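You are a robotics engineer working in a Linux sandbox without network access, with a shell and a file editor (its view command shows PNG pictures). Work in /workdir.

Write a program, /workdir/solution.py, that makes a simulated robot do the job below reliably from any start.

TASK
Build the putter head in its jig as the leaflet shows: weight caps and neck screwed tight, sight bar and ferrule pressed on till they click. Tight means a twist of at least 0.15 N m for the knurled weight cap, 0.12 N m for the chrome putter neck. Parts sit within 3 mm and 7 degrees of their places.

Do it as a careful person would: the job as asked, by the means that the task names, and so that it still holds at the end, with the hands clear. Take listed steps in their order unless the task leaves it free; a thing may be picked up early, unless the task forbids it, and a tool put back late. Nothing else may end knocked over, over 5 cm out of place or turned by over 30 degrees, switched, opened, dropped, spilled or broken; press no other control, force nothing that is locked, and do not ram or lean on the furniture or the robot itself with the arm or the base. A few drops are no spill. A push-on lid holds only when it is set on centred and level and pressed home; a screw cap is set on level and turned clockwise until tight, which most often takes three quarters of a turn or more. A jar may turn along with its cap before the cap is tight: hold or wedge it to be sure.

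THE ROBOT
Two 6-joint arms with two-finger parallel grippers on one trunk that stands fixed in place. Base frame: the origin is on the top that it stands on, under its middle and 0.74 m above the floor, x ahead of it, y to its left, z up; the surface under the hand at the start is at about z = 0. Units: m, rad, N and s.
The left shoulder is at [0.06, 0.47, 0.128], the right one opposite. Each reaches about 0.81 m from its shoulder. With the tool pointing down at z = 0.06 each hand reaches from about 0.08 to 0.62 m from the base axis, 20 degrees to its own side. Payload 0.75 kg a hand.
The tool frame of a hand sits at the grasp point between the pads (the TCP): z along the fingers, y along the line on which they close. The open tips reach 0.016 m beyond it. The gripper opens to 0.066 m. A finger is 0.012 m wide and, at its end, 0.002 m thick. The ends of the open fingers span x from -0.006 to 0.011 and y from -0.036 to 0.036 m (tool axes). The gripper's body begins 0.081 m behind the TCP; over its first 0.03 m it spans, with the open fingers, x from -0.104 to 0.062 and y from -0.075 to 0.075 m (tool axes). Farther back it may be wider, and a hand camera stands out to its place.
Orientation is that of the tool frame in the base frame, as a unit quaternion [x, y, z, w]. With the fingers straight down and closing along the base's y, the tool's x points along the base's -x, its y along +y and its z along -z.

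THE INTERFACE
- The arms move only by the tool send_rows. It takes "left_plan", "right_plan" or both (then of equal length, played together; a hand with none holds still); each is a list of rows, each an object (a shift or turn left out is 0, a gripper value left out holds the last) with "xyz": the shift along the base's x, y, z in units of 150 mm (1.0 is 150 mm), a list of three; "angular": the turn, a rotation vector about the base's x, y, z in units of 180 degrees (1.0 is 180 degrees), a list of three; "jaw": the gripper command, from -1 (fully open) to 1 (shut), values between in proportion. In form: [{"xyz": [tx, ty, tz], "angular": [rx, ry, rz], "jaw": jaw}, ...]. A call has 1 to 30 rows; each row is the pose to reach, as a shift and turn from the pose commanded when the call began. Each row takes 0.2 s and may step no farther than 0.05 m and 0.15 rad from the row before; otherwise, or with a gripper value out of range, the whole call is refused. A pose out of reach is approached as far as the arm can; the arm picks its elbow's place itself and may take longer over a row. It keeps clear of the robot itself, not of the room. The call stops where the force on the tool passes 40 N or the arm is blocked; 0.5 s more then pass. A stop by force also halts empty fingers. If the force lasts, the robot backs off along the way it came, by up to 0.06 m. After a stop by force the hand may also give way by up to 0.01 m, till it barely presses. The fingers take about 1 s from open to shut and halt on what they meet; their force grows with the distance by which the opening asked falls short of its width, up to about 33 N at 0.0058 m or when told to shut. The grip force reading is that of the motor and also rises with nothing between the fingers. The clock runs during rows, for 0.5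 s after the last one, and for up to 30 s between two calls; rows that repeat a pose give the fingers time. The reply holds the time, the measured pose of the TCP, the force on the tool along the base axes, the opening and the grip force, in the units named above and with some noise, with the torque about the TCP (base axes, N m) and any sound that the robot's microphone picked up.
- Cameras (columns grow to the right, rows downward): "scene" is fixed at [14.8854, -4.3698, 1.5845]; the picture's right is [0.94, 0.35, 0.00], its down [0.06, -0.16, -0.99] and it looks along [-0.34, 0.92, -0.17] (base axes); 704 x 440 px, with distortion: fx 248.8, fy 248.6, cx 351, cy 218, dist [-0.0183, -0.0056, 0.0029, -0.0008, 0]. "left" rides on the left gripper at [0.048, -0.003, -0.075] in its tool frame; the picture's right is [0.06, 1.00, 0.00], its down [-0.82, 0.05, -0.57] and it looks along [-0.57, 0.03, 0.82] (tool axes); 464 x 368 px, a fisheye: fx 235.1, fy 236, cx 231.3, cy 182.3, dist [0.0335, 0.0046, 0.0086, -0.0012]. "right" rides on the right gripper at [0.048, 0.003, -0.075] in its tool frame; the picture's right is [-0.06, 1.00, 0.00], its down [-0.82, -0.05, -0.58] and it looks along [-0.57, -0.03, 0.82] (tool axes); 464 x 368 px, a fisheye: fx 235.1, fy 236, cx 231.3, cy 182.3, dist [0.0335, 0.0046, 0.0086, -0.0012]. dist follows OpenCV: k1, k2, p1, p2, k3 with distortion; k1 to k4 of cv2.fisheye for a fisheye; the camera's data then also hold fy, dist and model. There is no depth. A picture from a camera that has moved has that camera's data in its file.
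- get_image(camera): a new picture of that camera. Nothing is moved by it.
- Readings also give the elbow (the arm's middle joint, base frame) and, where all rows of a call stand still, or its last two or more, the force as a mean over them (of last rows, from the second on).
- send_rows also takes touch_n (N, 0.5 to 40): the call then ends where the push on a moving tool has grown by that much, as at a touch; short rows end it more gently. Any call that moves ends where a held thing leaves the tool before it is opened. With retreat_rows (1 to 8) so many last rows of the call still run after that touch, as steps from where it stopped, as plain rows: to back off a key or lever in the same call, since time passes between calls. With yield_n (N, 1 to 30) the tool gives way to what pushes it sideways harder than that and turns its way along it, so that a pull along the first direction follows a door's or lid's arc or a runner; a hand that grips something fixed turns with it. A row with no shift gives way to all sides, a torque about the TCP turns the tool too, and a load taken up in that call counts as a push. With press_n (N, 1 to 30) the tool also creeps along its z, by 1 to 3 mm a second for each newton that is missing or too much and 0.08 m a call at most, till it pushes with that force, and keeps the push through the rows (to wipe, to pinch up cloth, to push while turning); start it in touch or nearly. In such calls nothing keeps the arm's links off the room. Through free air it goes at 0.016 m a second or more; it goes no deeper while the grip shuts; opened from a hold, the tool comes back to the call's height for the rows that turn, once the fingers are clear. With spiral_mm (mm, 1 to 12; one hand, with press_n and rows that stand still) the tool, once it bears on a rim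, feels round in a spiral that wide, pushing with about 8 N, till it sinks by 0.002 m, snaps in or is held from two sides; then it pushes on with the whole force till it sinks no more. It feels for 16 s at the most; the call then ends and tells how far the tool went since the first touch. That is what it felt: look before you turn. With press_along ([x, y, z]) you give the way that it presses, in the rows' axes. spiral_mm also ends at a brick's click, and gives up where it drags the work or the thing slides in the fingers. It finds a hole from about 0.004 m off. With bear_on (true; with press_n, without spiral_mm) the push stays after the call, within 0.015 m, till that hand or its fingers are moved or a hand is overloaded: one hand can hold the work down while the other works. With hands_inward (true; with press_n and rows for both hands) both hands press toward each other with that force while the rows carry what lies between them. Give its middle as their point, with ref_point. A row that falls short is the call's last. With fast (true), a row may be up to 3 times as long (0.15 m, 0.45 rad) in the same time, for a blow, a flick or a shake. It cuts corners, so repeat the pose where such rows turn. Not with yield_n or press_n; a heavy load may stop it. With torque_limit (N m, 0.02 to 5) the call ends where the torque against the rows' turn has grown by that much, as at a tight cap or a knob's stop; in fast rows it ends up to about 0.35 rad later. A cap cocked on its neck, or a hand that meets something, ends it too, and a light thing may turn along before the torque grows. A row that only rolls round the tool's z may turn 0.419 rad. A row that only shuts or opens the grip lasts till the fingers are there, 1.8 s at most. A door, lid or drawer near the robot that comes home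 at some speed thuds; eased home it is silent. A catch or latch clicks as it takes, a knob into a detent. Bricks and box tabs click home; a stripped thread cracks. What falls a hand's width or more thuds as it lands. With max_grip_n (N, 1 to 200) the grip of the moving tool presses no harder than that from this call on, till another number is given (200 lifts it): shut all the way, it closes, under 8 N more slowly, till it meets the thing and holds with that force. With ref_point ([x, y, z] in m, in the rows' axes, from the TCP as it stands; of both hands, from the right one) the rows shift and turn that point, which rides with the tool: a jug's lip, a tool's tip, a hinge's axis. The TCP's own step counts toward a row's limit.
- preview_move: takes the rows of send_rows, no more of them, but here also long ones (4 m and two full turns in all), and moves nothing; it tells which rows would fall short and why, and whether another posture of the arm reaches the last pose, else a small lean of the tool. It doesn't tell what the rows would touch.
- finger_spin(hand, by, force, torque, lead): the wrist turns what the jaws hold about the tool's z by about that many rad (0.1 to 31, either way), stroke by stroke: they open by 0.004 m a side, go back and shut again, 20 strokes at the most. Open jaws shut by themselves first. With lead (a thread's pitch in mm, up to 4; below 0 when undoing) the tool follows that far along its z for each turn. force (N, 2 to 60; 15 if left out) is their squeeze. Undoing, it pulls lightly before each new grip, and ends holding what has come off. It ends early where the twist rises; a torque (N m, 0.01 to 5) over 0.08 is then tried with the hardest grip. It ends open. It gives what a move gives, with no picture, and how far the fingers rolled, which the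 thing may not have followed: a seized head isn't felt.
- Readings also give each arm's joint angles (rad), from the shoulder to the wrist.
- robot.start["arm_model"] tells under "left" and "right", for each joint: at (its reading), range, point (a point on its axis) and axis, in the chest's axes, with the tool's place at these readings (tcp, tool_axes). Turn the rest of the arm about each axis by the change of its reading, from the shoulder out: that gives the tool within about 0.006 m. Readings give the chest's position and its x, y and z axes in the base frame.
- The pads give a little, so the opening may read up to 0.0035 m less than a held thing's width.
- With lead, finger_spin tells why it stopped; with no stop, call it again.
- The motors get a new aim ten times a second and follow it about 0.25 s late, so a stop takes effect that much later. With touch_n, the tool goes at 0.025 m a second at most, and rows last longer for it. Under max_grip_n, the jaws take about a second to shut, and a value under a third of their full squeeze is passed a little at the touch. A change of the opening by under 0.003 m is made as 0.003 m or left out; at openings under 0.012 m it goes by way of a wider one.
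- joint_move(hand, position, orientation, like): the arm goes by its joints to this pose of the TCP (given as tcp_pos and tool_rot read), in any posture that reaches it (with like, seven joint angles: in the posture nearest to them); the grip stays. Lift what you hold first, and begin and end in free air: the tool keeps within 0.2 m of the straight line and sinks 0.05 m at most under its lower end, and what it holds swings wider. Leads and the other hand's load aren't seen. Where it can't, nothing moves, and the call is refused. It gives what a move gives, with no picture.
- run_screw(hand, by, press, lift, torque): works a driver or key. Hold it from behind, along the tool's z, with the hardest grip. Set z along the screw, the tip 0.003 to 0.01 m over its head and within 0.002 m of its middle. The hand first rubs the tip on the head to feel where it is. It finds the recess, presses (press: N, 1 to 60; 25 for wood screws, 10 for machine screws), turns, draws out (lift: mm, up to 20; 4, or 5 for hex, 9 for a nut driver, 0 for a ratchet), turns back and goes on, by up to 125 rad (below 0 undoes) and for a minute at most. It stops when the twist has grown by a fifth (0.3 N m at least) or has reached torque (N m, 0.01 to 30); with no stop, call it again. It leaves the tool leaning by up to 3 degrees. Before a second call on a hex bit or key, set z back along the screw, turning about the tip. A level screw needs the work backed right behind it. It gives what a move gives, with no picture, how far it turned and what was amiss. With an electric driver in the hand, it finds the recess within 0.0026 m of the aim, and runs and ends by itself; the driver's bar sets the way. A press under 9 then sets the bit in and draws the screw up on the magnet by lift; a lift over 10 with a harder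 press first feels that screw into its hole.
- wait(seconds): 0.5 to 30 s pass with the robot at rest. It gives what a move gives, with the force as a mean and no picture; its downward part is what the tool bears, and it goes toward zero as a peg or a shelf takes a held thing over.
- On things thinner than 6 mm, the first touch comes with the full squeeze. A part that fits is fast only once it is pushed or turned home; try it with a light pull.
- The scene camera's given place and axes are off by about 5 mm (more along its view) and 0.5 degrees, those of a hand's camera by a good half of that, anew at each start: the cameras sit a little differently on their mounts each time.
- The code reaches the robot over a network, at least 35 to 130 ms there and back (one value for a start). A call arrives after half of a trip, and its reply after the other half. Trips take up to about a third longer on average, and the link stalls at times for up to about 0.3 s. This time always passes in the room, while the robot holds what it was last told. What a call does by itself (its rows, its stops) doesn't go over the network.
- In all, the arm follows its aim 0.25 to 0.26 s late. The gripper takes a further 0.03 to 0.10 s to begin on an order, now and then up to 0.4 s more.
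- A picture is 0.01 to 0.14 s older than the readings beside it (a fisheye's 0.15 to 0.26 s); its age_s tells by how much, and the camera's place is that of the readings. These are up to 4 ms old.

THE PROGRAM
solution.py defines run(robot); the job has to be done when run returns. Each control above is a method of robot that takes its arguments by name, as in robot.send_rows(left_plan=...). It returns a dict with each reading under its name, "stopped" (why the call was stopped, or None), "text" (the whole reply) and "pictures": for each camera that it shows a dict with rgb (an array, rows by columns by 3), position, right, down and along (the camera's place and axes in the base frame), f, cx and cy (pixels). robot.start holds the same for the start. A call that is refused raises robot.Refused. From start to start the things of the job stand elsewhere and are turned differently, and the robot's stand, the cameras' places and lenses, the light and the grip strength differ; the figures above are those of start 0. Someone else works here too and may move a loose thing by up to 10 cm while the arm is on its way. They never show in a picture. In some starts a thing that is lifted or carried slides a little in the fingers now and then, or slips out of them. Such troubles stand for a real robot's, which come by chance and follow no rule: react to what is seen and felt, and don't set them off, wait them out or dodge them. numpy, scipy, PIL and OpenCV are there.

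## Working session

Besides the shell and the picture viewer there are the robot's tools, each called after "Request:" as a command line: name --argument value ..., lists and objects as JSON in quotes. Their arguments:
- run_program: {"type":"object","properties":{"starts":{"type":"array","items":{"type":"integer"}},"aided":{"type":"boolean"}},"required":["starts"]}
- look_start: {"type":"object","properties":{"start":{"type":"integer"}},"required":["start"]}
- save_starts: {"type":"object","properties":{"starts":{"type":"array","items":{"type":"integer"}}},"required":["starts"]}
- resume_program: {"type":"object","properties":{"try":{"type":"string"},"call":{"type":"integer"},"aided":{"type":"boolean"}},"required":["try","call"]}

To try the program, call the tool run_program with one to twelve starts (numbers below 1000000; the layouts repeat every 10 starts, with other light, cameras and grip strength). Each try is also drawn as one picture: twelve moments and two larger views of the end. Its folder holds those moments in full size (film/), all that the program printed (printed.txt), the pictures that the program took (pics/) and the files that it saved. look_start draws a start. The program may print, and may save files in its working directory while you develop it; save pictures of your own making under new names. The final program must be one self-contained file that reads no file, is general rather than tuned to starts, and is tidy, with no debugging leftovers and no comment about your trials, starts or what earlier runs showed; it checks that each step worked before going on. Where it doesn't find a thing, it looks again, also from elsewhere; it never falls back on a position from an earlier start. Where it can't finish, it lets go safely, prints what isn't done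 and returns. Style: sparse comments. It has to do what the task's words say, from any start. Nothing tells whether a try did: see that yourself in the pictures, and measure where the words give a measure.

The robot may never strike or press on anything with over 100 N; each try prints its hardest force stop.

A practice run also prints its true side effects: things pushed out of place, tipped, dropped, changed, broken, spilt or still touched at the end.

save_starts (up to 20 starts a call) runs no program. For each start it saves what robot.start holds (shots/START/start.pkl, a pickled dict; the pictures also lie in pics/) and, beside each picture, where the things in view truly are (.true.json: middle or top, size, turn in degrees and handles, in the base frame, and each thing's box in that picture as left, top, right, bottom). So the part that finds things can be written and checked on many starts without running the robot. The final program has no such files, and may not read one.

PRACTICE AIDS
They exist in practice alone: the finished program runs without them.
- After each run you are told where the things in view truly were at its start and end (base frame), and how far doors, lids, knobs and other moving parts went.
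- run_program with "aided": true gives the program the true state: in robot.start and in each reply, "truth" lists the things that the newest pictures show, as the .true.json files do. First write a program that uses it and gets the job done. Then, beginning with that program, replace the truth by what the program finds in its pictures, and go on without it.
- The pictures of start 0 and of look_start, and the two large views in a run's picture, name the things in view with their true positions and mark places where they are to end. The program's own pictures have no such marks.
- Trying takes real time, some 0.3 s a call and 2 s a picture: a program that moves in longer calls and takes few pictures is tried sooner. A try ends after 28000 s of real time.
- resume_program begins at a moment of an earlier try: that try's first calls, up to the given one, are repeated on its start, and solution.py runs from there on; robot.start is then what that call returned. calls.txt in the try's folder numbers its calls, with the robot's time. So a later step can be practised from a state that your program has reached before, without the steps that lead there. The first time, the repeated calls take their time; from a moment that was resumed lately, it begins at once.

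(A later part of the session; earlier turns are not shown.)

```bash
cd /workdir && cat src/e_arm.py
```

```text
# ---------------------------------------------------------------- arms

class Failed(Exception):
    """An attempt didn't work."""


class Lost(Failed):
    """A part isn't where it was thought to be."""


class Chain:
    """Kinematics of one six-joint arm in the base frame."""
    JOINTS = [0, 1, 3, 4, 5, 6]

    def __init__(self, start, side):
        m = start["arm_model"][side]
        chest = pose(start["chest position"], np.array(start["chest axes"]).T)
        self.zero, self.range = (np.array(m[k], float)[self.JOINTS] for k in ("at", "range"))
        self.points = apply(chest, np.array(m["point"])[self.JOINTS])
        self.axes = unit(np.array(m["axis"])[self.JOINTS]) @ chest[:3, :3].T
        self.tool = chest @ pose(m["tcp"], orthogonal(np.array(m["tool_axes"]).T))
        self.upright, points, axes = self.frames(np.zeros(6))
        self.shoulder, self.wrist = points[1], apply(inv(self.upright), points[4])
        self.links = points[2] - points[1], points[4] - points[2]
        self.signs = np.sign(axes[range(6), [2, 1, 1, 2, 1, 2]])

    def frames(self, q):
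        """The tool's pose, and each joint's point and axis."""
        T, points, axes = np.eye(4), [], []
        for p, a, R in zip(self.points, self.axes, rot(self.axes * (q - self.zero)[:, None])):
            points.append(apply(T, p))
            axes.append(T[:3, :3] @ a)
            T = T @ pose(p - R @ p, R)
        return T @ self.tool, np.array(points), np.array(axes)

    def pose(self, q):
        return self.frames(q)[0]

    def jacobian(self, q):
        T, points, axes = self.frames(q)
        return T, np.vstack([np.cross(axes, T[:3, 3] - points).T, axes.T])

    def spare(self, goal):
        """How much farther the wrist could stretch."""
        return norm(np.array(self.links)).sum() - norm(apply(goal, self.wrist) - self.shoulder)

    def solve(self, goal, near=None):
        """The elbow-up joint angles that reach the goal, or None."""
        to = apply(goal, self.wrist) - self.shoulder
        d, (a, b) = norm(to), norm(np.array(self.links))
        if not 0.1 < d < a + b - 0.3 * MM:
            return None
        heading, lean = np.arctan2(to[1], to[0]), np.arctan2(norm(to[:2]), to[2])
        upper = lean - np.arccos((a * a + d * d - b * b) / (2 * a * d)) - np.arctan2(*self.links[0][[0, 2]])
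        fore = lean + np.arccos((b * b + d * d - a * a) / (2 * b * d)) - np.arctan2(*self.links[1][[0, 2]])
        hand = Rotation.from_euler("ZY", [heading, fore]).inv() * Rotation.from_matrix(goal[:3, :3] @ self.upright[:3, :3].T)
        q = np.r_[heading, upper, fore - upper, hand.as_euler("ZYZ")] * self.signs
        if near is not None:
            q = near + wrap(q - near)
        for _ in range(2):
            T, J = self.jacobian(q)
            q = q + np.linalg.solve(J.T @ J + 1e-7 * np.eye(6), J.T @ gap(goal, T))
        return q


TIP, PAD_MIDDLE, WIDEST = 16.15 * MM, 2.7 * MM, 66 * MM
TIPS, DOWN = np.array([PAD_MIDDLE, 0, TIP]), np.diag([-1.0, 1.0, -1.0])
STIFFNESS = np.array([52.0, 102.0, 102.0, 12.0, 16.0, 6.0])
STILL = 0.25e-3
FINGER_POINTS = np.vstack([np.linspace(s.starts[:4], s.starts[4:8], 10).reshape(-1, 3) for s in sum(finger_solids(1), [])[:2]])
FINGER_POINTS = np.vstack([FINGER_POINTS, (FINGER_POINTS[::2] + FINGER_POINTS[1::2]) / 2])
PALM_POINTS = np.array([(x, y, z) for x in range(-100, 63, 16) for y in range(-75, 76, 15) for z in (-83, -111)
                        if abs(y) <= 30 or abs(x) <= 36] + [(x, y, -64) for x in (36, 56) for y in (-14, 0, 14)]) * MM


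class Arm:
    """One arm. Its joints sag and stick, so each command leads the wanted angle by `sag` and `slack`."""

    def __init__(self, robot, side, start):
        self.robot, self.side = robot, side
        self.chain = Chain(start, side)
        self.offset, self.shift, self.slack = np.zeros(6), np.eye(4), np.zeros(6)
        self.tool = Body("tool", [])
        self.fingers, self.bodies = [], []
        for s in (1, -1):
            finger, knuckle = finger_solids(s)
            self.fingers.append(Body("finger", finger, None, self.tool))
            self.bodies += [self.fingers[-1], Body("knuckle", knuckle, None, self.fingers[-1])]
        self.camera = Body("camera", [], inv(self.chain.tool) @ camera_pose(start["pictures"][side]), self.tool)
        self.held, self.parked, self.heard = None, False, ""
        self.read(start)
        self.aim = self.q + self.sag(self.q)

    def read(self, reply):
        q = np.array(reply[self.side + "_joint angles"], float)[Chain.JOINTS]
        T, J = self.chain.jacobian(q)
        told = pose(reply[self.side + "_tcp_pos"], Rotation.from_quat(reply[self.side + "_tool_rot"]).as_matrix())
        trust = np.array([4.0, 4.0, 4.0, 0.4, 0.4, 0.4]) ** 2
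        self.q = q + np.linalg.solve((J.T * trust) @ J + np.eye(6), J.T @ (trust * gap(told, T)))
        self.force, self.torque = (np.array(reply[self.side + key], float) for key in ("_ft_force", "_wrist_torque"))
        self.width, self.stopped = reply[self.side + "_gripper_width"], reply["stopped"]
        self.heard += reply["text"]
        self.tool.T = self.pose(self.q)
        for s, finger in zip((1, -1), self.fingers):
            finger.T = pose((0, s * self.width / 2, 0))

    def pose(self, q):
        return self.shift @ self.chain.pose(q + self.offset)

    def jacobian(self, q):
        T, J = self.chain.jacobian(q + self.offset)
        return self.shift @ T, J

    def believe(self, T=None):
        """Takes T as the tool's true pose hereabouts; without T, goes by the joints alone."""
        self.shift = np.eye(4) if T is None else T @ inv(self.chain.pose(self.q + self.offset))
        self.tool.T = self.pose(self.q)

    def angles(self, goal, near=None):
        """The readings at which the tool is truly at the goal, or None."""
        q = self.chain.solve(inv(self.shift) @ goal, near)
        if q is None:
            return None
        q = q - self.offset
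        return q if ((q > self.chain.range[:, 0] + 0.04) & (q < self.chain.range[:, 1] - 0.04)).all() else None

    def levers(self, q):
        T, points, axes = self.chain.frames(q)
        return np.einsum("ijk,ik->ij", np.cross(np.array([points[2], points[4], T[:3, 3]]) - points[:, None], UP), axes)

    def sag(self, q):
        weights = [[0, 0, 0], [22, 31, -2], [0, 0, 36], [0, 0, 16], [0, 0, 16], [0, 0, 0]]
        return (self.levers(q) * weights).sum(1) * 1e-3

    def play(self, q):
        return np.array([4.0, 1.5 + 22.4 * abs(self.levers(q)[1, 1]), 8.8, 2.0, 2.0, 5.0]) * 1e-3

    def send(self, aims, opening=None, hold=1, pace=0.125, **options):
        """Sends joint commands as rows, cut into steps and calls of the allowed size."""
        steps, last = [], self.aim
        for aim in aims:
            d = gap(self.chain.pose(aim), self.chain.pose(last))
            n = int(max(3.2 * norm(d[:3]), norm(d[3:]), np.abs(aim - last).max()) / pace) + 1
            steps += list(np.linspace(last, aim, n + 1)[1:])
            last = aim
        steps += [last] * hold
        for first in range(0, len(steps), 30):
            origin, rows = self.chain.pose(self.aim), []
            for aim in steps[first:first + 30]:
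                d = gap(self.chain.pose(aim), origin)
                rows.append({"xyz": (d[:3] / 0.15).tolist(), "angular": (d[3:] / np.pi).tolist()})
                if opening is not None:
                    rows[-1]["jaw"] = float(np.clip(1 - 2 * opening / WIDEST, -1, 1))
            self.read(self.robot.send_rows(**{self.side + "_plan": rows}, **options))
            self.aim = aim
            if self.stopped:
                self.resync()
            if self.held and (self.width < 1.5 * MM or "left the tool" in (self.stopped or "")):
                raise Lost(f"the {self.held.name} slipped out of the fingers")
            if self.stopped:
                return False
        return True

    def resync(self):
        """Guesses the command anew after the robot has changed it by itself."""
        self.aim, self.slack = self.q + self.sag(self.q), np.zeros(6)

    def follow(self, path, touching=False, **options):
        """Runs through joint angles; in free air it then learns where the command stands."""
        aims, before = [], self.q
        last = before
        for q in path:
            stride = q - last
            slack = np.sign(stride) * self.play(q) * (np.abs(stride) > STILL)
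            if not aims and np.abs(slack - self.slack).max() > 3e-3:
                aims.append(last + self.sag(last) + 0.8 * slack)
            aims.append(q + self.sag(q) + slack)
            last = q
        if not self.send(aims, **options):
            raise Failed(f"the {self.side} arm was stopped")
        self.slack = slack
        if not touching:
            play, lead = self.play(self.q), self.aim - self.q - self.sag(self.q)
            moved = np.where(np.abs(stride) > 2e-3, stride, self.q - before)
            expected = np.where(np.abs(self.q - before) > 1.5e-3, np.sign(moved) * play, np.clip(lead, -play, play))
            self.aim = self.aim + min(0.9, 0.35 + 4 * np.abs(self.q - before).max()) * (expected - lead)

    def line(self, goal, step=0.01, **options):
        d = gap(goal, self.tool.T)
        n = int(max(norm(d[:3]) / step, norm(d[3:]) / 0.1)) + 1
        path = [self.angles(nudged(self.tool.T, d * k / n), self.q) for k in range(1, n + 1)]
        if any(q is None for q in path):
            raise Failed(f"the {self.side} arm can't reach")
        self.follow(path, **options)

    def rise(self, dz, **options):
        """Goes straight up, or as nearly so as the arm's reach lets it."""
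        self.line(self.reachable(raised(self.tool.T, dz)), **options)

    def reachable(self, T):
        inward = unit((self.chain.shoulder - T[:3, 3]) * [1, 1, 0])
        return pose(T[:3, 3] + inward * max(0, 1.2 * (2 * MM - self.chain.spare(inv(self.shift) @ T))), T[:3, :3])

    def dipped(self, point, z):
        """The joint angles at which the shoulder alone has brought a point of the tool to a height."""
        T, J = self.jacobian(self.q)
        rate = J[2, 1] + np.cross(J[3:, 1], T[:3, :3] @ point)[2]
        return self.q + np.eye(6)[1] * (z - apply(T, point)[2]) / rate

    def steer(self, goal, point, within, above=0.0, span=0.0, tries=14):
        """Moves single joints till a dip from `above` would bring the point to where the goal has it."""
        want, coarse = apply(goal, point), 0
        for k in range(tries + 1):
            high = apply(self.tool.T, point)[2] - want[2] - above
            T, J = self.jacobian(self.dipped(point, want[2]))
            lever, turn = T[:3, :3] @ point, gap(goal, T)[3:]
            miss = np.r_[(want - apply(T, point))[:2], turn[2] * span]
            astray = norm(miss[:2]) > 3 * MM or norm(turn[:2]) > 1.2 * DEG
            if k == tries or coarse > 3 or not (astray or abs(high) > 1.2 * MM or norm(miss) > within * (1 + k / tries)):
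                break
            if astray or abs(high) > 1.2 * MM:
                coarse += 1
                self.line(raised(goal, above)) if astray else self.follow([self.dipped(point, want[2] + above)])
            else:
                wrist = np.vstack([(J[:3] + np.cross(J[3:].T, lever).T)[:2], J[5] * span])[:, 3:]
                step = np.linalg.solve(wrist.T @ wrist + 1e-5 * np.eye(3), wrist.T @ miss)
                effect = np.abs(step) * norm(wrist.T)
                self.follow([self.q + np.r_[0, 0, 0, step * (effect >= min(0.6 * within, effect.max()))]])
        note(" steer", k, coarse, miss / MM, high / MM, turn / DEG)  # dev
        return abs(high) < 2.5 * MM and norm(miss) < 2 * MM

    def push(self, point, force, hold=2):
        """Bears down on what stops a point of the tool, by leading each joint as far as its spring needs."""
        T, J = self.jacobian(self.q)
        lift = J[2] + np.cross(J[3:].T, T[:3, :3] @ point)[:, 2]
        return self.send([self.q + self.sag(self.q) - lift * force / STIFFNESS], hold=hold, pace=0.03)

    def ease(self):
        """Takes the load off the joints where they stand."""
        self.slack = np.zeros(6)
        self.send([self.q + self.sag(self.q)], pace=0.04)

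    def open(self, width=WIDEST):
        self.held = None
        self.send([self.aim], opening=width, hold=2)

    def look(self):
        return View(self.robot.get_image(camera=self.side)["pictures"][self.side], self.camera)

    def calibrate(self, pic):
        """Finds the camera's place on the gripper from the fingers in its picture."""
        view, nudges = View(pic, self.camera), grid(x=(7, 0.5), y=(7, 0.5), z=(6, 2))
        self.camera.T = best_fit(view, self.bodies, self.fingers, self.camera, sigma(3, 3, 3, 0.2, 0.2, 0.2), nudges, (8, 4, 3, 2), 0).T

    def outline(self, q, width):
        """Points on the fingers and on what they hold, and spheres round the rest of the arm, with their radii."""
        T, points, axes = self.chain.frames(q + self.offset)
        fingers = [(FINGER_POINTS + [0, width / 2, 0]) * [1, s, 1] for s in (1, -1)]
        fingers += [apply(self.held.T, self.held.corners)] if self.held else []
        along = np.linspace(0, 1, 24)[:, None]
        upper = rot(axes[1] * -0.197 * self.chain.signs[1]) @ (points[2] - points[1]) * 0.98
        links = [(points[1] + along * upper, 0.02), (points[2] + along * (points[4] - points[2]), 0.036),
                 (points[4] + 0.45 * along[::3] * (T[:3, 3] - points[4]), 0.036), (apply(T, PALM_POINTS), 0.006)]
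        return (apply(self.shift @ T, np.vstack(fingers)), np.vstack([p for p, _ in links]),
                np.concatenate([np.full(len(p), r) for p, r in links]))

    def room(self, q, width, things):
        """The least gap to the things and the table: of the fingers, and of the rest of the arm."""
        fingers, centres, radii = self.outline(q, width)
        P = np.vstack([fingers, centres])
        d = np.min([P[:, 2] + 0.5 * MM] + [b.distance(P) for b in things], axis=0)
        return d[:len(fingers)].min(), (d[len(fingers):] - radii).min()


class Bearings:
    """A Kalman filter over the arms' joint offsets and the poses of the things that they take their bearings from."""

    def __init__(self, arms, stands):
        self.slots = {thing: slice(6 * k, 6 * k + 6) for k, thing in enumerate(arms + stands)}
        self.P = np.zeros((6 * len(self.slots),) * 2)
        for arm in arms:
            J = arm.chain.jacobian(arm.chain.solve(pose(arm.chain.shoulder * [1, 0.3, 0] + [0.25, 0, 0.05], DOWN)))[1][:3]
            known = np.diag(1 / np.array([0.025, 0.012, 0.015, 0.045, 0.025, 0.045]) ** 2) + J.T @ J / 0.005 ** 2
            self.P[self.slots[arm], self.slots[arm]] = np.linalg.inv(known)
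        for a in stands:
            for b in stands:
                self.P[self.slots[a], self.slots[b]] = sigma(9, 9) + (a is b) * sigma(4, 4, rz=1.5)

    def forget(self, stand, xy=10, yaw=4):
        slot = self.slots[stand]
        self.P[slot], self.P[:, slot] = 0, 0
        self.P[slot, slot] = sigma(xy, xy, rz=yaw)

    def link(self, arm, stand):
        T, J = arm.jacobian(arm.q)
        H = np.zeros((6, len(self.P)))
        H[:, self.slots[arm]], H[:, self.slots[stand]] = J, -np.eye(6)
        H[:3, self.slots[stand].stop - 1] = np.cross(T[:3, 3] - stand.T[:3, 3], UP)
        return H

    def spread(self, arm, stand):
        """The covariance of the tool's pose as seen from the stand."""
        H = self.link(arm, stand)
        return H @ self.P @ H.T + sigma(1, 1, 1, 0.25, 0.25, 0.25)

    def update(self, arm, stand, match):
        miss, before = gap(match.T, arm.chain.pose(arm.q + arm.offset)), stand.T
        if miss @ np.linalg.solve(self.spread(arm, stand) + match.spread, miss) > 60:
            note("  FORGET", stand.name, show6(miss))  # dev
            self.forget(stand)
        H = self.link(arm, stand)
        gain = self.P @ H.T @ np.linalg.inv(self.spread(arm, stand) + match.spread)
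        self.P = self.P - gain @ H @ self.P
        for thing, slot in self.slots.items():
            if isinstance(thing, Arm):
                thing.offset = thing.offset + gain[slot] @ miss
                thing.believe()
            elif thing.parent is None:
                thing.T = nudged(thing.T, gain[slot] @ miss * [1, 1, 0, 0, 0, 1])
        arm.believe(stand.T @ inv(before) @ match.T)
```

```bash
cd /workdir && cat src/f_cell.py
```

```text
# ---------------------------------------------------------------- ways to hold each part

# Where the fingertips go in the part's frame (mm), the heading of the closing line (degrees), the width there.
GRIPS = {
    "frame": [((0, -12, 7), 0, 13.6)],
    "damper": [((0, 0, 8), 90, 10), ((0, 0, 8), 0, 40)],
    "face insert": [((0, 0, 15), 90, 4)],
    "brass ring": [((0, 0, 2), 0, 26)],
    "red ring": [((0, 0, 2), 0, 26)],
    "weight cap": [((0, 0, 3), 0, 24)],
    "crown plate": [((0, 24, 1), 0, 34)],
    "sight bar": [((0, 0, 5), 0, 10), ((0, 0, 5), 90, 54)],
    "neck": [((0, 0, 14), 0, 16)],
    "ferrule": [((0, 0, 5), 0, 14)],
}
# Turns (degrees about x, y) by which a part can come to lie; those in the second list leave it as good as upright.
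LYING = {"frame": [(180, 0)], "crown plate": [(180, 0)], "damper": [(90, 0)], "face insert": [(90, 0)],
         "sight bar": [(0, 90), (0, -90), (0, 180)], "brass ring": [(90, 0)], "red ring": [(90, 0)],
         "weight cap": [(90, 0), (180, 0)], "neck": [(93, 0)], "ferrule": [(90, 0)]}
REVERSIBLE = ("damper", "face insert", "sight bar")
SCREWED = ("weight cap", "neck")
HOVER = 0.045


class Hold:
    """The tool's pose in the frame of the part that it grips."""

    def __init__(self, name, tips, closing, width, lean, cost):
        R = rot(UP * (closing - 90) * DEG) @ rot([0, -lean * DEG, 0]) @ DOWN
        tips = np.array(tips) * MM + UP * 5 * MM * abs(np.sin(lean * DEG))
        self.T = pose(tips - R @ [0 if name in SCREWED and not lean else PAD_MIDDLE, 0, TIP], R)
        self.width, self.lean = width * MM, lean
        self.cost = cost + 0.08 * abs(lean) + 0.5 * (lean > 0) + 0.7 * (lean != 0)


def holds(name, grips):
    return [Hold(name, tips, closing + flip, width, lean, 0.7 * k) for k, (tips, closing, width) in enumerate(grips)
            for flip in ((0,) if name in ROUND else (0, 180)) for lean in (0, -12, 12, -20, 20, -28, 28, -35, 35, -42, 42)]


def likenesses(name, T):
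    """The poses that are as good as T, with a slight liking for T itself."""
    turns = range(0, 360, 30) if name in ROUND else (0, 180) if name in REVERSIBLE else (0,)
    return [(T @ at_mm(0, 0, 0, a), 0.5 * (name in REVERSIBLE and a > 0)) for a in turns]


def resting(body, rx=0, ry=0):
    """The body's pose when it lies turned like this on the table, with its middle over the origin."""
    R = rot([rx * DEG, ry * DEG, 0])
    P = body.corners @ R.T
    return pose(-np.r_[(P.min(0) + P.max(0))[:2] / 2, P[:, 2].min()], R)


# ---------------------------------------------------------------- the work cell

class Cell:
    """The arms among the things on the table: where these are, and how to get about."""

    def __init__(self, robot):
        self.robot, self.kit = robot, Kit()
        self.arms = [Arm(robot, side, robot.start) for side in ("right", "left")]
        self.fixtures = [self.kit.leaflet, Body("mast", [Cylinder(0, 0, 50, 0, 700, BLACK)])]
        self.bases = [Body("base", [Cylinder(0, 0, 115, 0, 25, BLACK)], flat(*arm.chain.shoulder[:2])) for arm in self.arms]
        self.landmarks = self.kit.stands + [self.kit.plate]
        self.bearings = Bearings(self.arms, self.landmarks)
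        self.missing, self.unconfirmed, self.mirages = set(), set(), []

    def things(self, *but):
        return [b for b in self.kit.bodies if b not in self.missing and b not in but]

    def scene(self, arm):
        return self.things() + [self.kit.leaflet] + arm.bodies

    def family(self, body):
        return [b for b in self.things() if b.rides_on(body)]

    def obstacles(self, *but):
        return self.things(*but) + self.fixtures + self.bases

    def survey(self):
        kit, pic = self.kit, self.robot.start["pictures"]["scene"]
        for arm in self.arms:
            arm.calibrate(self.robot.start["pictures"][arm.side])
        view = View(pic, Body("camera", [], camera_pose(pic)))
        plan = Plan(view, [], (0.3, 0), np.array([0.42, 0.7]), 0.004, 0.01)
        for stand in kit.stands:
            family, found = self.family(stand), []
            for stand.T in sightings(plan, family, np.arange(0, 360, 7.5) * DEG, 4):
                found.append(fit(view, family, family, stand, sigma(6, 6, rz=5), reaches=(7, 4, 2)))
            stand.T = max(found, key=lambda m: m.share).T
            note("survey", stand.name, [m.share for m in found], show(stand.T))  # dev
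        kit.leaflet.T, _ = leaflet_pose([Plan(view, kit.bodies, (0.45, 0), np.array([0.6, 0.8]), 0.005)], kit.jig.T[:2, 3])
        kit.leaflet.attach(kit.jig)

    # ------------------------------------------------------------ planning

    def nearby(self, T, *but):
        return [b for b in self.obstacles(*but) if b in self.fixtures or norm(b.world()[:2, 3] - T[:2, 3]) < 0.3]

    def effort(self, arm, T, width, part, stretch=6 * MM):
        """How awkward it is to come down to this tool pose; infinite where it can't be done."""
        spare = min(arm.chain.spare(T), arm.chain.spare(raised(T, HOVER)))
        q = arm.angles(T) if spare > stretch else None
        if q is None or abs(q[5]) > 2.8 or q[4] < 0.25:
            return np.inf
        fingers, rest = arm.room(q, width + 5 * MM, self.nearby(T, part))
        if fingers < 0.3 * MM or rest < -10 * MM:
            return np.inf
        return 2 / (1 + fingers / MM) + max(0, 1 - rest / 0.03) ** 2 * 3 + max(0, 1 - spare / 0.03) ** 2 * 3 + 0.2 * q[5] ** 2

    def easiest(self, arm, hold, part, poses):
        return min(((self.effort(arm, T @ hold.T, hold.width, part) + cost, T) for T, cost in poses), key=lambda c: c[0])

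    def carry_plan(self, part, starts, ends, limit=np.inf, grips=None):
        """The easiest way for one arm to take the part from one of some poses to one of some others."""
        best = (limit,)
        for hold in sorted(holds(part.name, grips or GRIPS[part.name]), key=lambda h: h.cost):
            for arm in self.arms:
                if hold.cost < best[0]:
                    first, start = self.easiest(arm, hold, part, starts)
                    if hold.cost + first < best[0]:
                        second, end = self.easiest(arm, hold, part, ends)
                        if hold.cost + first + second < best[0]:
                            best = (hold.cost + first + second, arm, hold, start, end)
        return best

    def free_spots(self, part, arms, count=3):
        """Bare places on the table that these arms reach."""
        P = np.array([(x, y, 0.004) for x in np.arange(0.06, 0.5, 0.02) for y in np.arange(-0.4, 0.4, 0.02)])
        size = norm(apply(resting(part), part.corners)[:, :2]).max()
        room = np.min([b.distance(P) for b in self.obstacles(part)], axis=0) - size
        spare = np.min([[arm.chain.spare(pose(p + UP * HOVER, DOWN)) for p in P] for arm in arms], axis=0)
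        score = np.minimum(room, 0.04) + np.minimum(spare, 0.04) - 0.1 * norm(P - self.kit.jig.T[:3, 3])
        score[(room < 0.012) | (self.fixtures[1].distance(P) < 0.1)] = -np.inf
        spots = []
        while len(spots) < count and score.max() > -np.inf:
            spots.append(P[score.argmax()])
            score[norm(P - spots[-1]) < 0.05] = -np.inf
        return spots

    def next_carry(self, part, goal):
        """The arm, hold, start and end of the next carry, and whether it ends at the goal or on the table."""
        starts = likenesses(part.name, part.world())[:None if part.name in ROUND else 1]
        ends = likenesses(part.name, goal)
        cost, *plan = self.carry_plan(part, starts, ends)
        direct = True
        for x, y, _ in self.free_spots(part, self.arms) if cost > 5 and part is not self.kit.insert else ():
            for yaw in (0,) if part.name in ROUND else (0, 90, 180, 270):
                stop = likenesses(part.name, flat(x, y, 0, yaw_of(goal) + yaw * DEG) @ resting(part))[:len(starts)]
                second = self.carry_plan(part, stop, ends, cost - 3)
                first = self.carry_plan(part, starts, stop, cost - 3 - second[0]) if len(second) > 1 else second
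                if len(first) > 1:
                    cost, plan, direct = first[0] + second[0] + 3, first[1:], False
        if not plan:
            raise Failed(f"no arm reaches the {part.name} and its place")
        note("plan", part.name, plan[0].side, "lean", plan[1].lean, "cost", cost, direct, show(plan[2] @ plan[1].T), show(plan[3] @ plan[1].T))  # dev
        return *plan, direct

    # ------------------------------------------------------------ moving about

    def route(self, arm, q):
        """Joint angles from here to q, lifted so that the hand clears everything on the way."""
        things, height, best = self.obstacles(arm.held), arm.pose(q)[2, 3], (-np.inf, None)
        for lift, pull in ((0, 0), (0.015, 0), (0.03, 0), (0.06, 0.03), (0.1, 0.06), (0.16, 0.1), (0.24, 0.12)):
            path = []
            for k in np.linspace(0, 1, int(np.abs(q - arm.q).max() / 0.1) + 5)[1:-1]:
                step = arm.q + k * (q - arm.q)
                T, arch = arm.pose(step), min(1.0, 4 * k, 4 * (1 - k))
                T[2, 3] = max(T[2, 3], arm.tool.T[2, 3] * (1 - k) + height * k) + lift * arch
                T[:3, 3] += unit((arm.chain.shoulder - T[:3, 3]) * [1, 1, 0]) * pull * arch
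                lifted = arm.angles(arm.reachable(T), step)
                path.append(step if lifted is None else lifted)
            checks = np.vstack([np.linspace(a, b, 3)[1:] for a, b in zip([arm.q] + path, path + [q])])
            room = np.array([min(arm.room(c, arm.width, things)) for c in checks])
            margin = (room - np.minimum(0.02, np.linspace(room[0], room[-1], len(room)) - 0.004)).min()
            if margin > best[0]:
                best = (margin, path)
            if margin >= 0:
                break
        note("route", arm.side, lift, best[0] / MM, room.min() / MM)  # dev
        return best[1] + [q]

    def travel(self, arm, goal, opening=None):
        other = self.arms[arm is self.arms[0]]
        if not other.parked:
            self.park(other)
        if norm(goal[:3, 3] - arm.tool.T[:3, 3]) > 0.06:
            arm.believe()
        q, arm.parked = arm.angles(arm.reachable(goal)), False
        if q is None:
            raise Failed(f"the {arm.side} arm can't reach")
        arm.follow(self.route(arm, q), opening=opening, hold=2)

    def park(self, arm):
        outward = np.sign(arm.chain.shoulder[1])
        T = pose(arm.chain.shoulder * [1, 1, 0] + [0.27, 0.1 * outward, 0.2], rot(UP * 0.35 * outward) @ DOWN)
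        arm.follow(self.route(arm, arm.angles(T)))
        arm.parked = True

    # ------------------------------------------------------------ seeing

    def landmark(self, P):
        """The thing on the table, if any, that an arm can take its bearings from near this point."""
        lying = [b for b in self.landmarks if b.parent is None and b not in self.missing]
        nearest = min(lying, key=lambda b: b.distance(P))
        return nearest if nearest.distance(P) < 0.06 else None

    def orient(self, arm, view, stand):
        """Corrects the arm's pose by a stand in its picture; tells whether the stand was seen."""
        marks, scene, spread = self.family(stand), self.scene(arm), self.bearings.spread(arm, stand)
        match = fit(view, scene, marks, arm.tool, spread, reaches=(5, 3, 2))
        if match.share < 0.45 or np.trace(spread[:3, :3]) > 0.005 ** 2:
            nudges = grid(x=(30, 3), y=(30, 3), z=(8, 4), rz=(6, 3))
            match = best_fit(view, scene, marks, arm.tool, spread + sigma(8, 8, rz=2), nudges, (8, 5, 3, 2), 0.04)
        note("orient", arm.side, stand.name, match.share, show6(gap(match.T, arm.tool.T)), "global", show6(gap(match.T, arm.chain.pose(arm.q + arm.offset))))  # dev
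        if match.share > 0.35:
            self.bearings.update(arm, stand, match)
        return match.share > 0.35

    def locate(self, arm, part, reach=10):
        """Looks where a part is thought to lie and corrects its place."""
        view, stand = arm.look(), self.landmark(part.middle())
        seen = self.orient(arm, view, stand) if stand else False
        if stand is not part:
            nudges = grid(x=(reach, 1), y=(reach, 1))
            match = best_fit(view, self.scene(arm), [part], part, sigma(2, 2, rz=3), nudges, loyalty=0.1)
            note("locate", part.name, match.share, show6(gap(match.T, part.T)))  # dev
            seen = match.share > 0.42
            part.T = match.T if seen else part.T
        snap(arm, "locate " + part.name)  # dev
        return seen

    def check_hold(self, arm, view):
        """Corrects the held part's pose for any sliding in the fingers."""
        part, scene = arm.held, self.scene(arm)
        swing = 0.2 if part.name in ROUND and part is not self.kit.neck else 3
        match = fit(view, scene, [part], part, sigma(0.1 * swing, 0.3, 1, 0.2, swing, 0.2))
        nudges = grid(x=(6, 1), z=(8, 1), ry=(15, 3) if swing > 1 else 0)
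        slid = best_fit(view, scene, [part], part, sigma(2, 0.3, 3, 0.3, 2 * swing, 0.3), nudges)
        note("hold", part.name, match.share, show6(gap(match.T, part.T)), "slid", slid.share, show6(gap(slid.T, part.T)), arm.width / MM)  # dev
        match = slid if slid.share > match.share + 0.1 else match
        part.T = match.T if match.share > 0.35 else part.T

    def spot(self, arm, view, part, centre):
        """The best match of a missing part anywhere round a point, and what it lies on."""
        scene, best = self.scene(arm), (0.0, None, None)
        plan = Plan(view, arm.bodies + [self.kit.leaflet], centre, 0.15, 0.0012, 0.015, scene)
        part.parent = None
        for turn in [(0, 0)] + LYING[part.name]:
            part.T = resting(part, *turn)
            spins = np.arange(0, 1 if part.name in ROUND and turn[0] % 180 == 0 else 360, 12) * DEG
            top = apply(part.T, part.corners)[:, 2].max()
            for T in sightings(plan, [part], spins, 3):
                part.T, ray = T, None
                seen, height = part.middle() * [1, 1, 0] + UP * plan.z, 0.0
                for _ in range(2):
                    ray = (seen - view.eye()) * (height + 0.8 * top - plan.z) / (seen - view.eye())[2] * [1, 1, 0]
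                    depth, _, _, owner = cast(self.things(), seen + ray + UP, -UP[None])
                    height = max(0.0, plan.z + 1 - depth[0])
                part.T = pose(T[:3, 3] + ray + UP * height, T[:3, :3])
                nudges = grid(x=(6, 1), y=(6, 1), rz=(8, 4) if len(spins) > 1 else 0)
                match = best_fit(view, scene + [part], [part], part, sigma(4, 4, rz=8), nudges, (5, 3, 2), 0)
                part.T = match.T
                score = match.share * presence(view, scene, part)
                note("  spot", part.name, turn, show(part.T), match.share, score)  # dev
                if score > best[0] and all(norm(part.middle() - P) > 0.006 for P in self.mirages):
                    best = (score, part.T, self.things()[owner[0]] if owner[0] >= 0 else None)
        return best

    def vantage(self, centre, heading):
        """An arm and a tool pose from which its camera looks down on a point."""
        options = []
        for arm in self.arms:
            for turn in np.arange(-180, 180, 30) * DEG:
                for lean in (0, 20 * DEG):
                    R = rot(UP * turn) @ rot([0, -lean, 0]) @ DOWN
                    for back in (0, 0.05, 0.1):
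                        inward = unit((arm.chain.shoulder - centre) * [1, 1, 0])
                        T = pose(centre * [1, 1, 0] + back * inward + rot(UP * turn) @ [0.04 - 0.2 * lean, 0, 0.1], R)
                        cost = self.effort(arm, raised(T, -0.02), WIDEST, None) + 30 * back + 2 * lean
                        options.append((cost + 1.5 * abs(wrap(turn - heading)) + 2 * arm.parked, arm, T))
        cost, arm, T = min(options, key=lambda o: o[0])
        return (arm, T) if cost < np.inf else (None, None)

    def find(self, part):
        """Looks for a missing part from several places, beginning where it was last."""
        last = part.middle()
        heading = yaw_of(min(self.arms, key=lambda a: a.parked).tool.T @ pose(R=DOWN))
        for dx, dy, turn in ((0, 0, 0), (0, 0, 180), (0, 0, 90), (0.1, 0, 0), (-0.1, 0, 0), (0, 0.12, 0), (0, -0.12, 0)):
            centre = last + [dx, dy, 0]
            arm, T = self.vantage(centre, heading + turn * DEG)
            if arm is None:
                continue
            self.travel(arm, T, WIDEST)
            view, stand = arm.look(), self.landmark(centre * [1, 1, 0])
            if stand:
                self.orient(arm, view, stand)
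            score, T, support = self.spot(arm, view, part, centre)
            part.T = pose(last) if T is None else T
            note("find", part.name, score, show(part.T), support and support.name)  # dev
            snap(arm, "find " + part.name)  # dev
            if score > 0.25:
                part.attach(support)
                self.missing.discard(part)
                self.unconfirmed.add(part)
                if part in self.landmarks:
                    self.bearings.forget(part)
                return
        part.T = pose(last)
        raise Failed(f"the {part.name} is nowhere to be seen")
```

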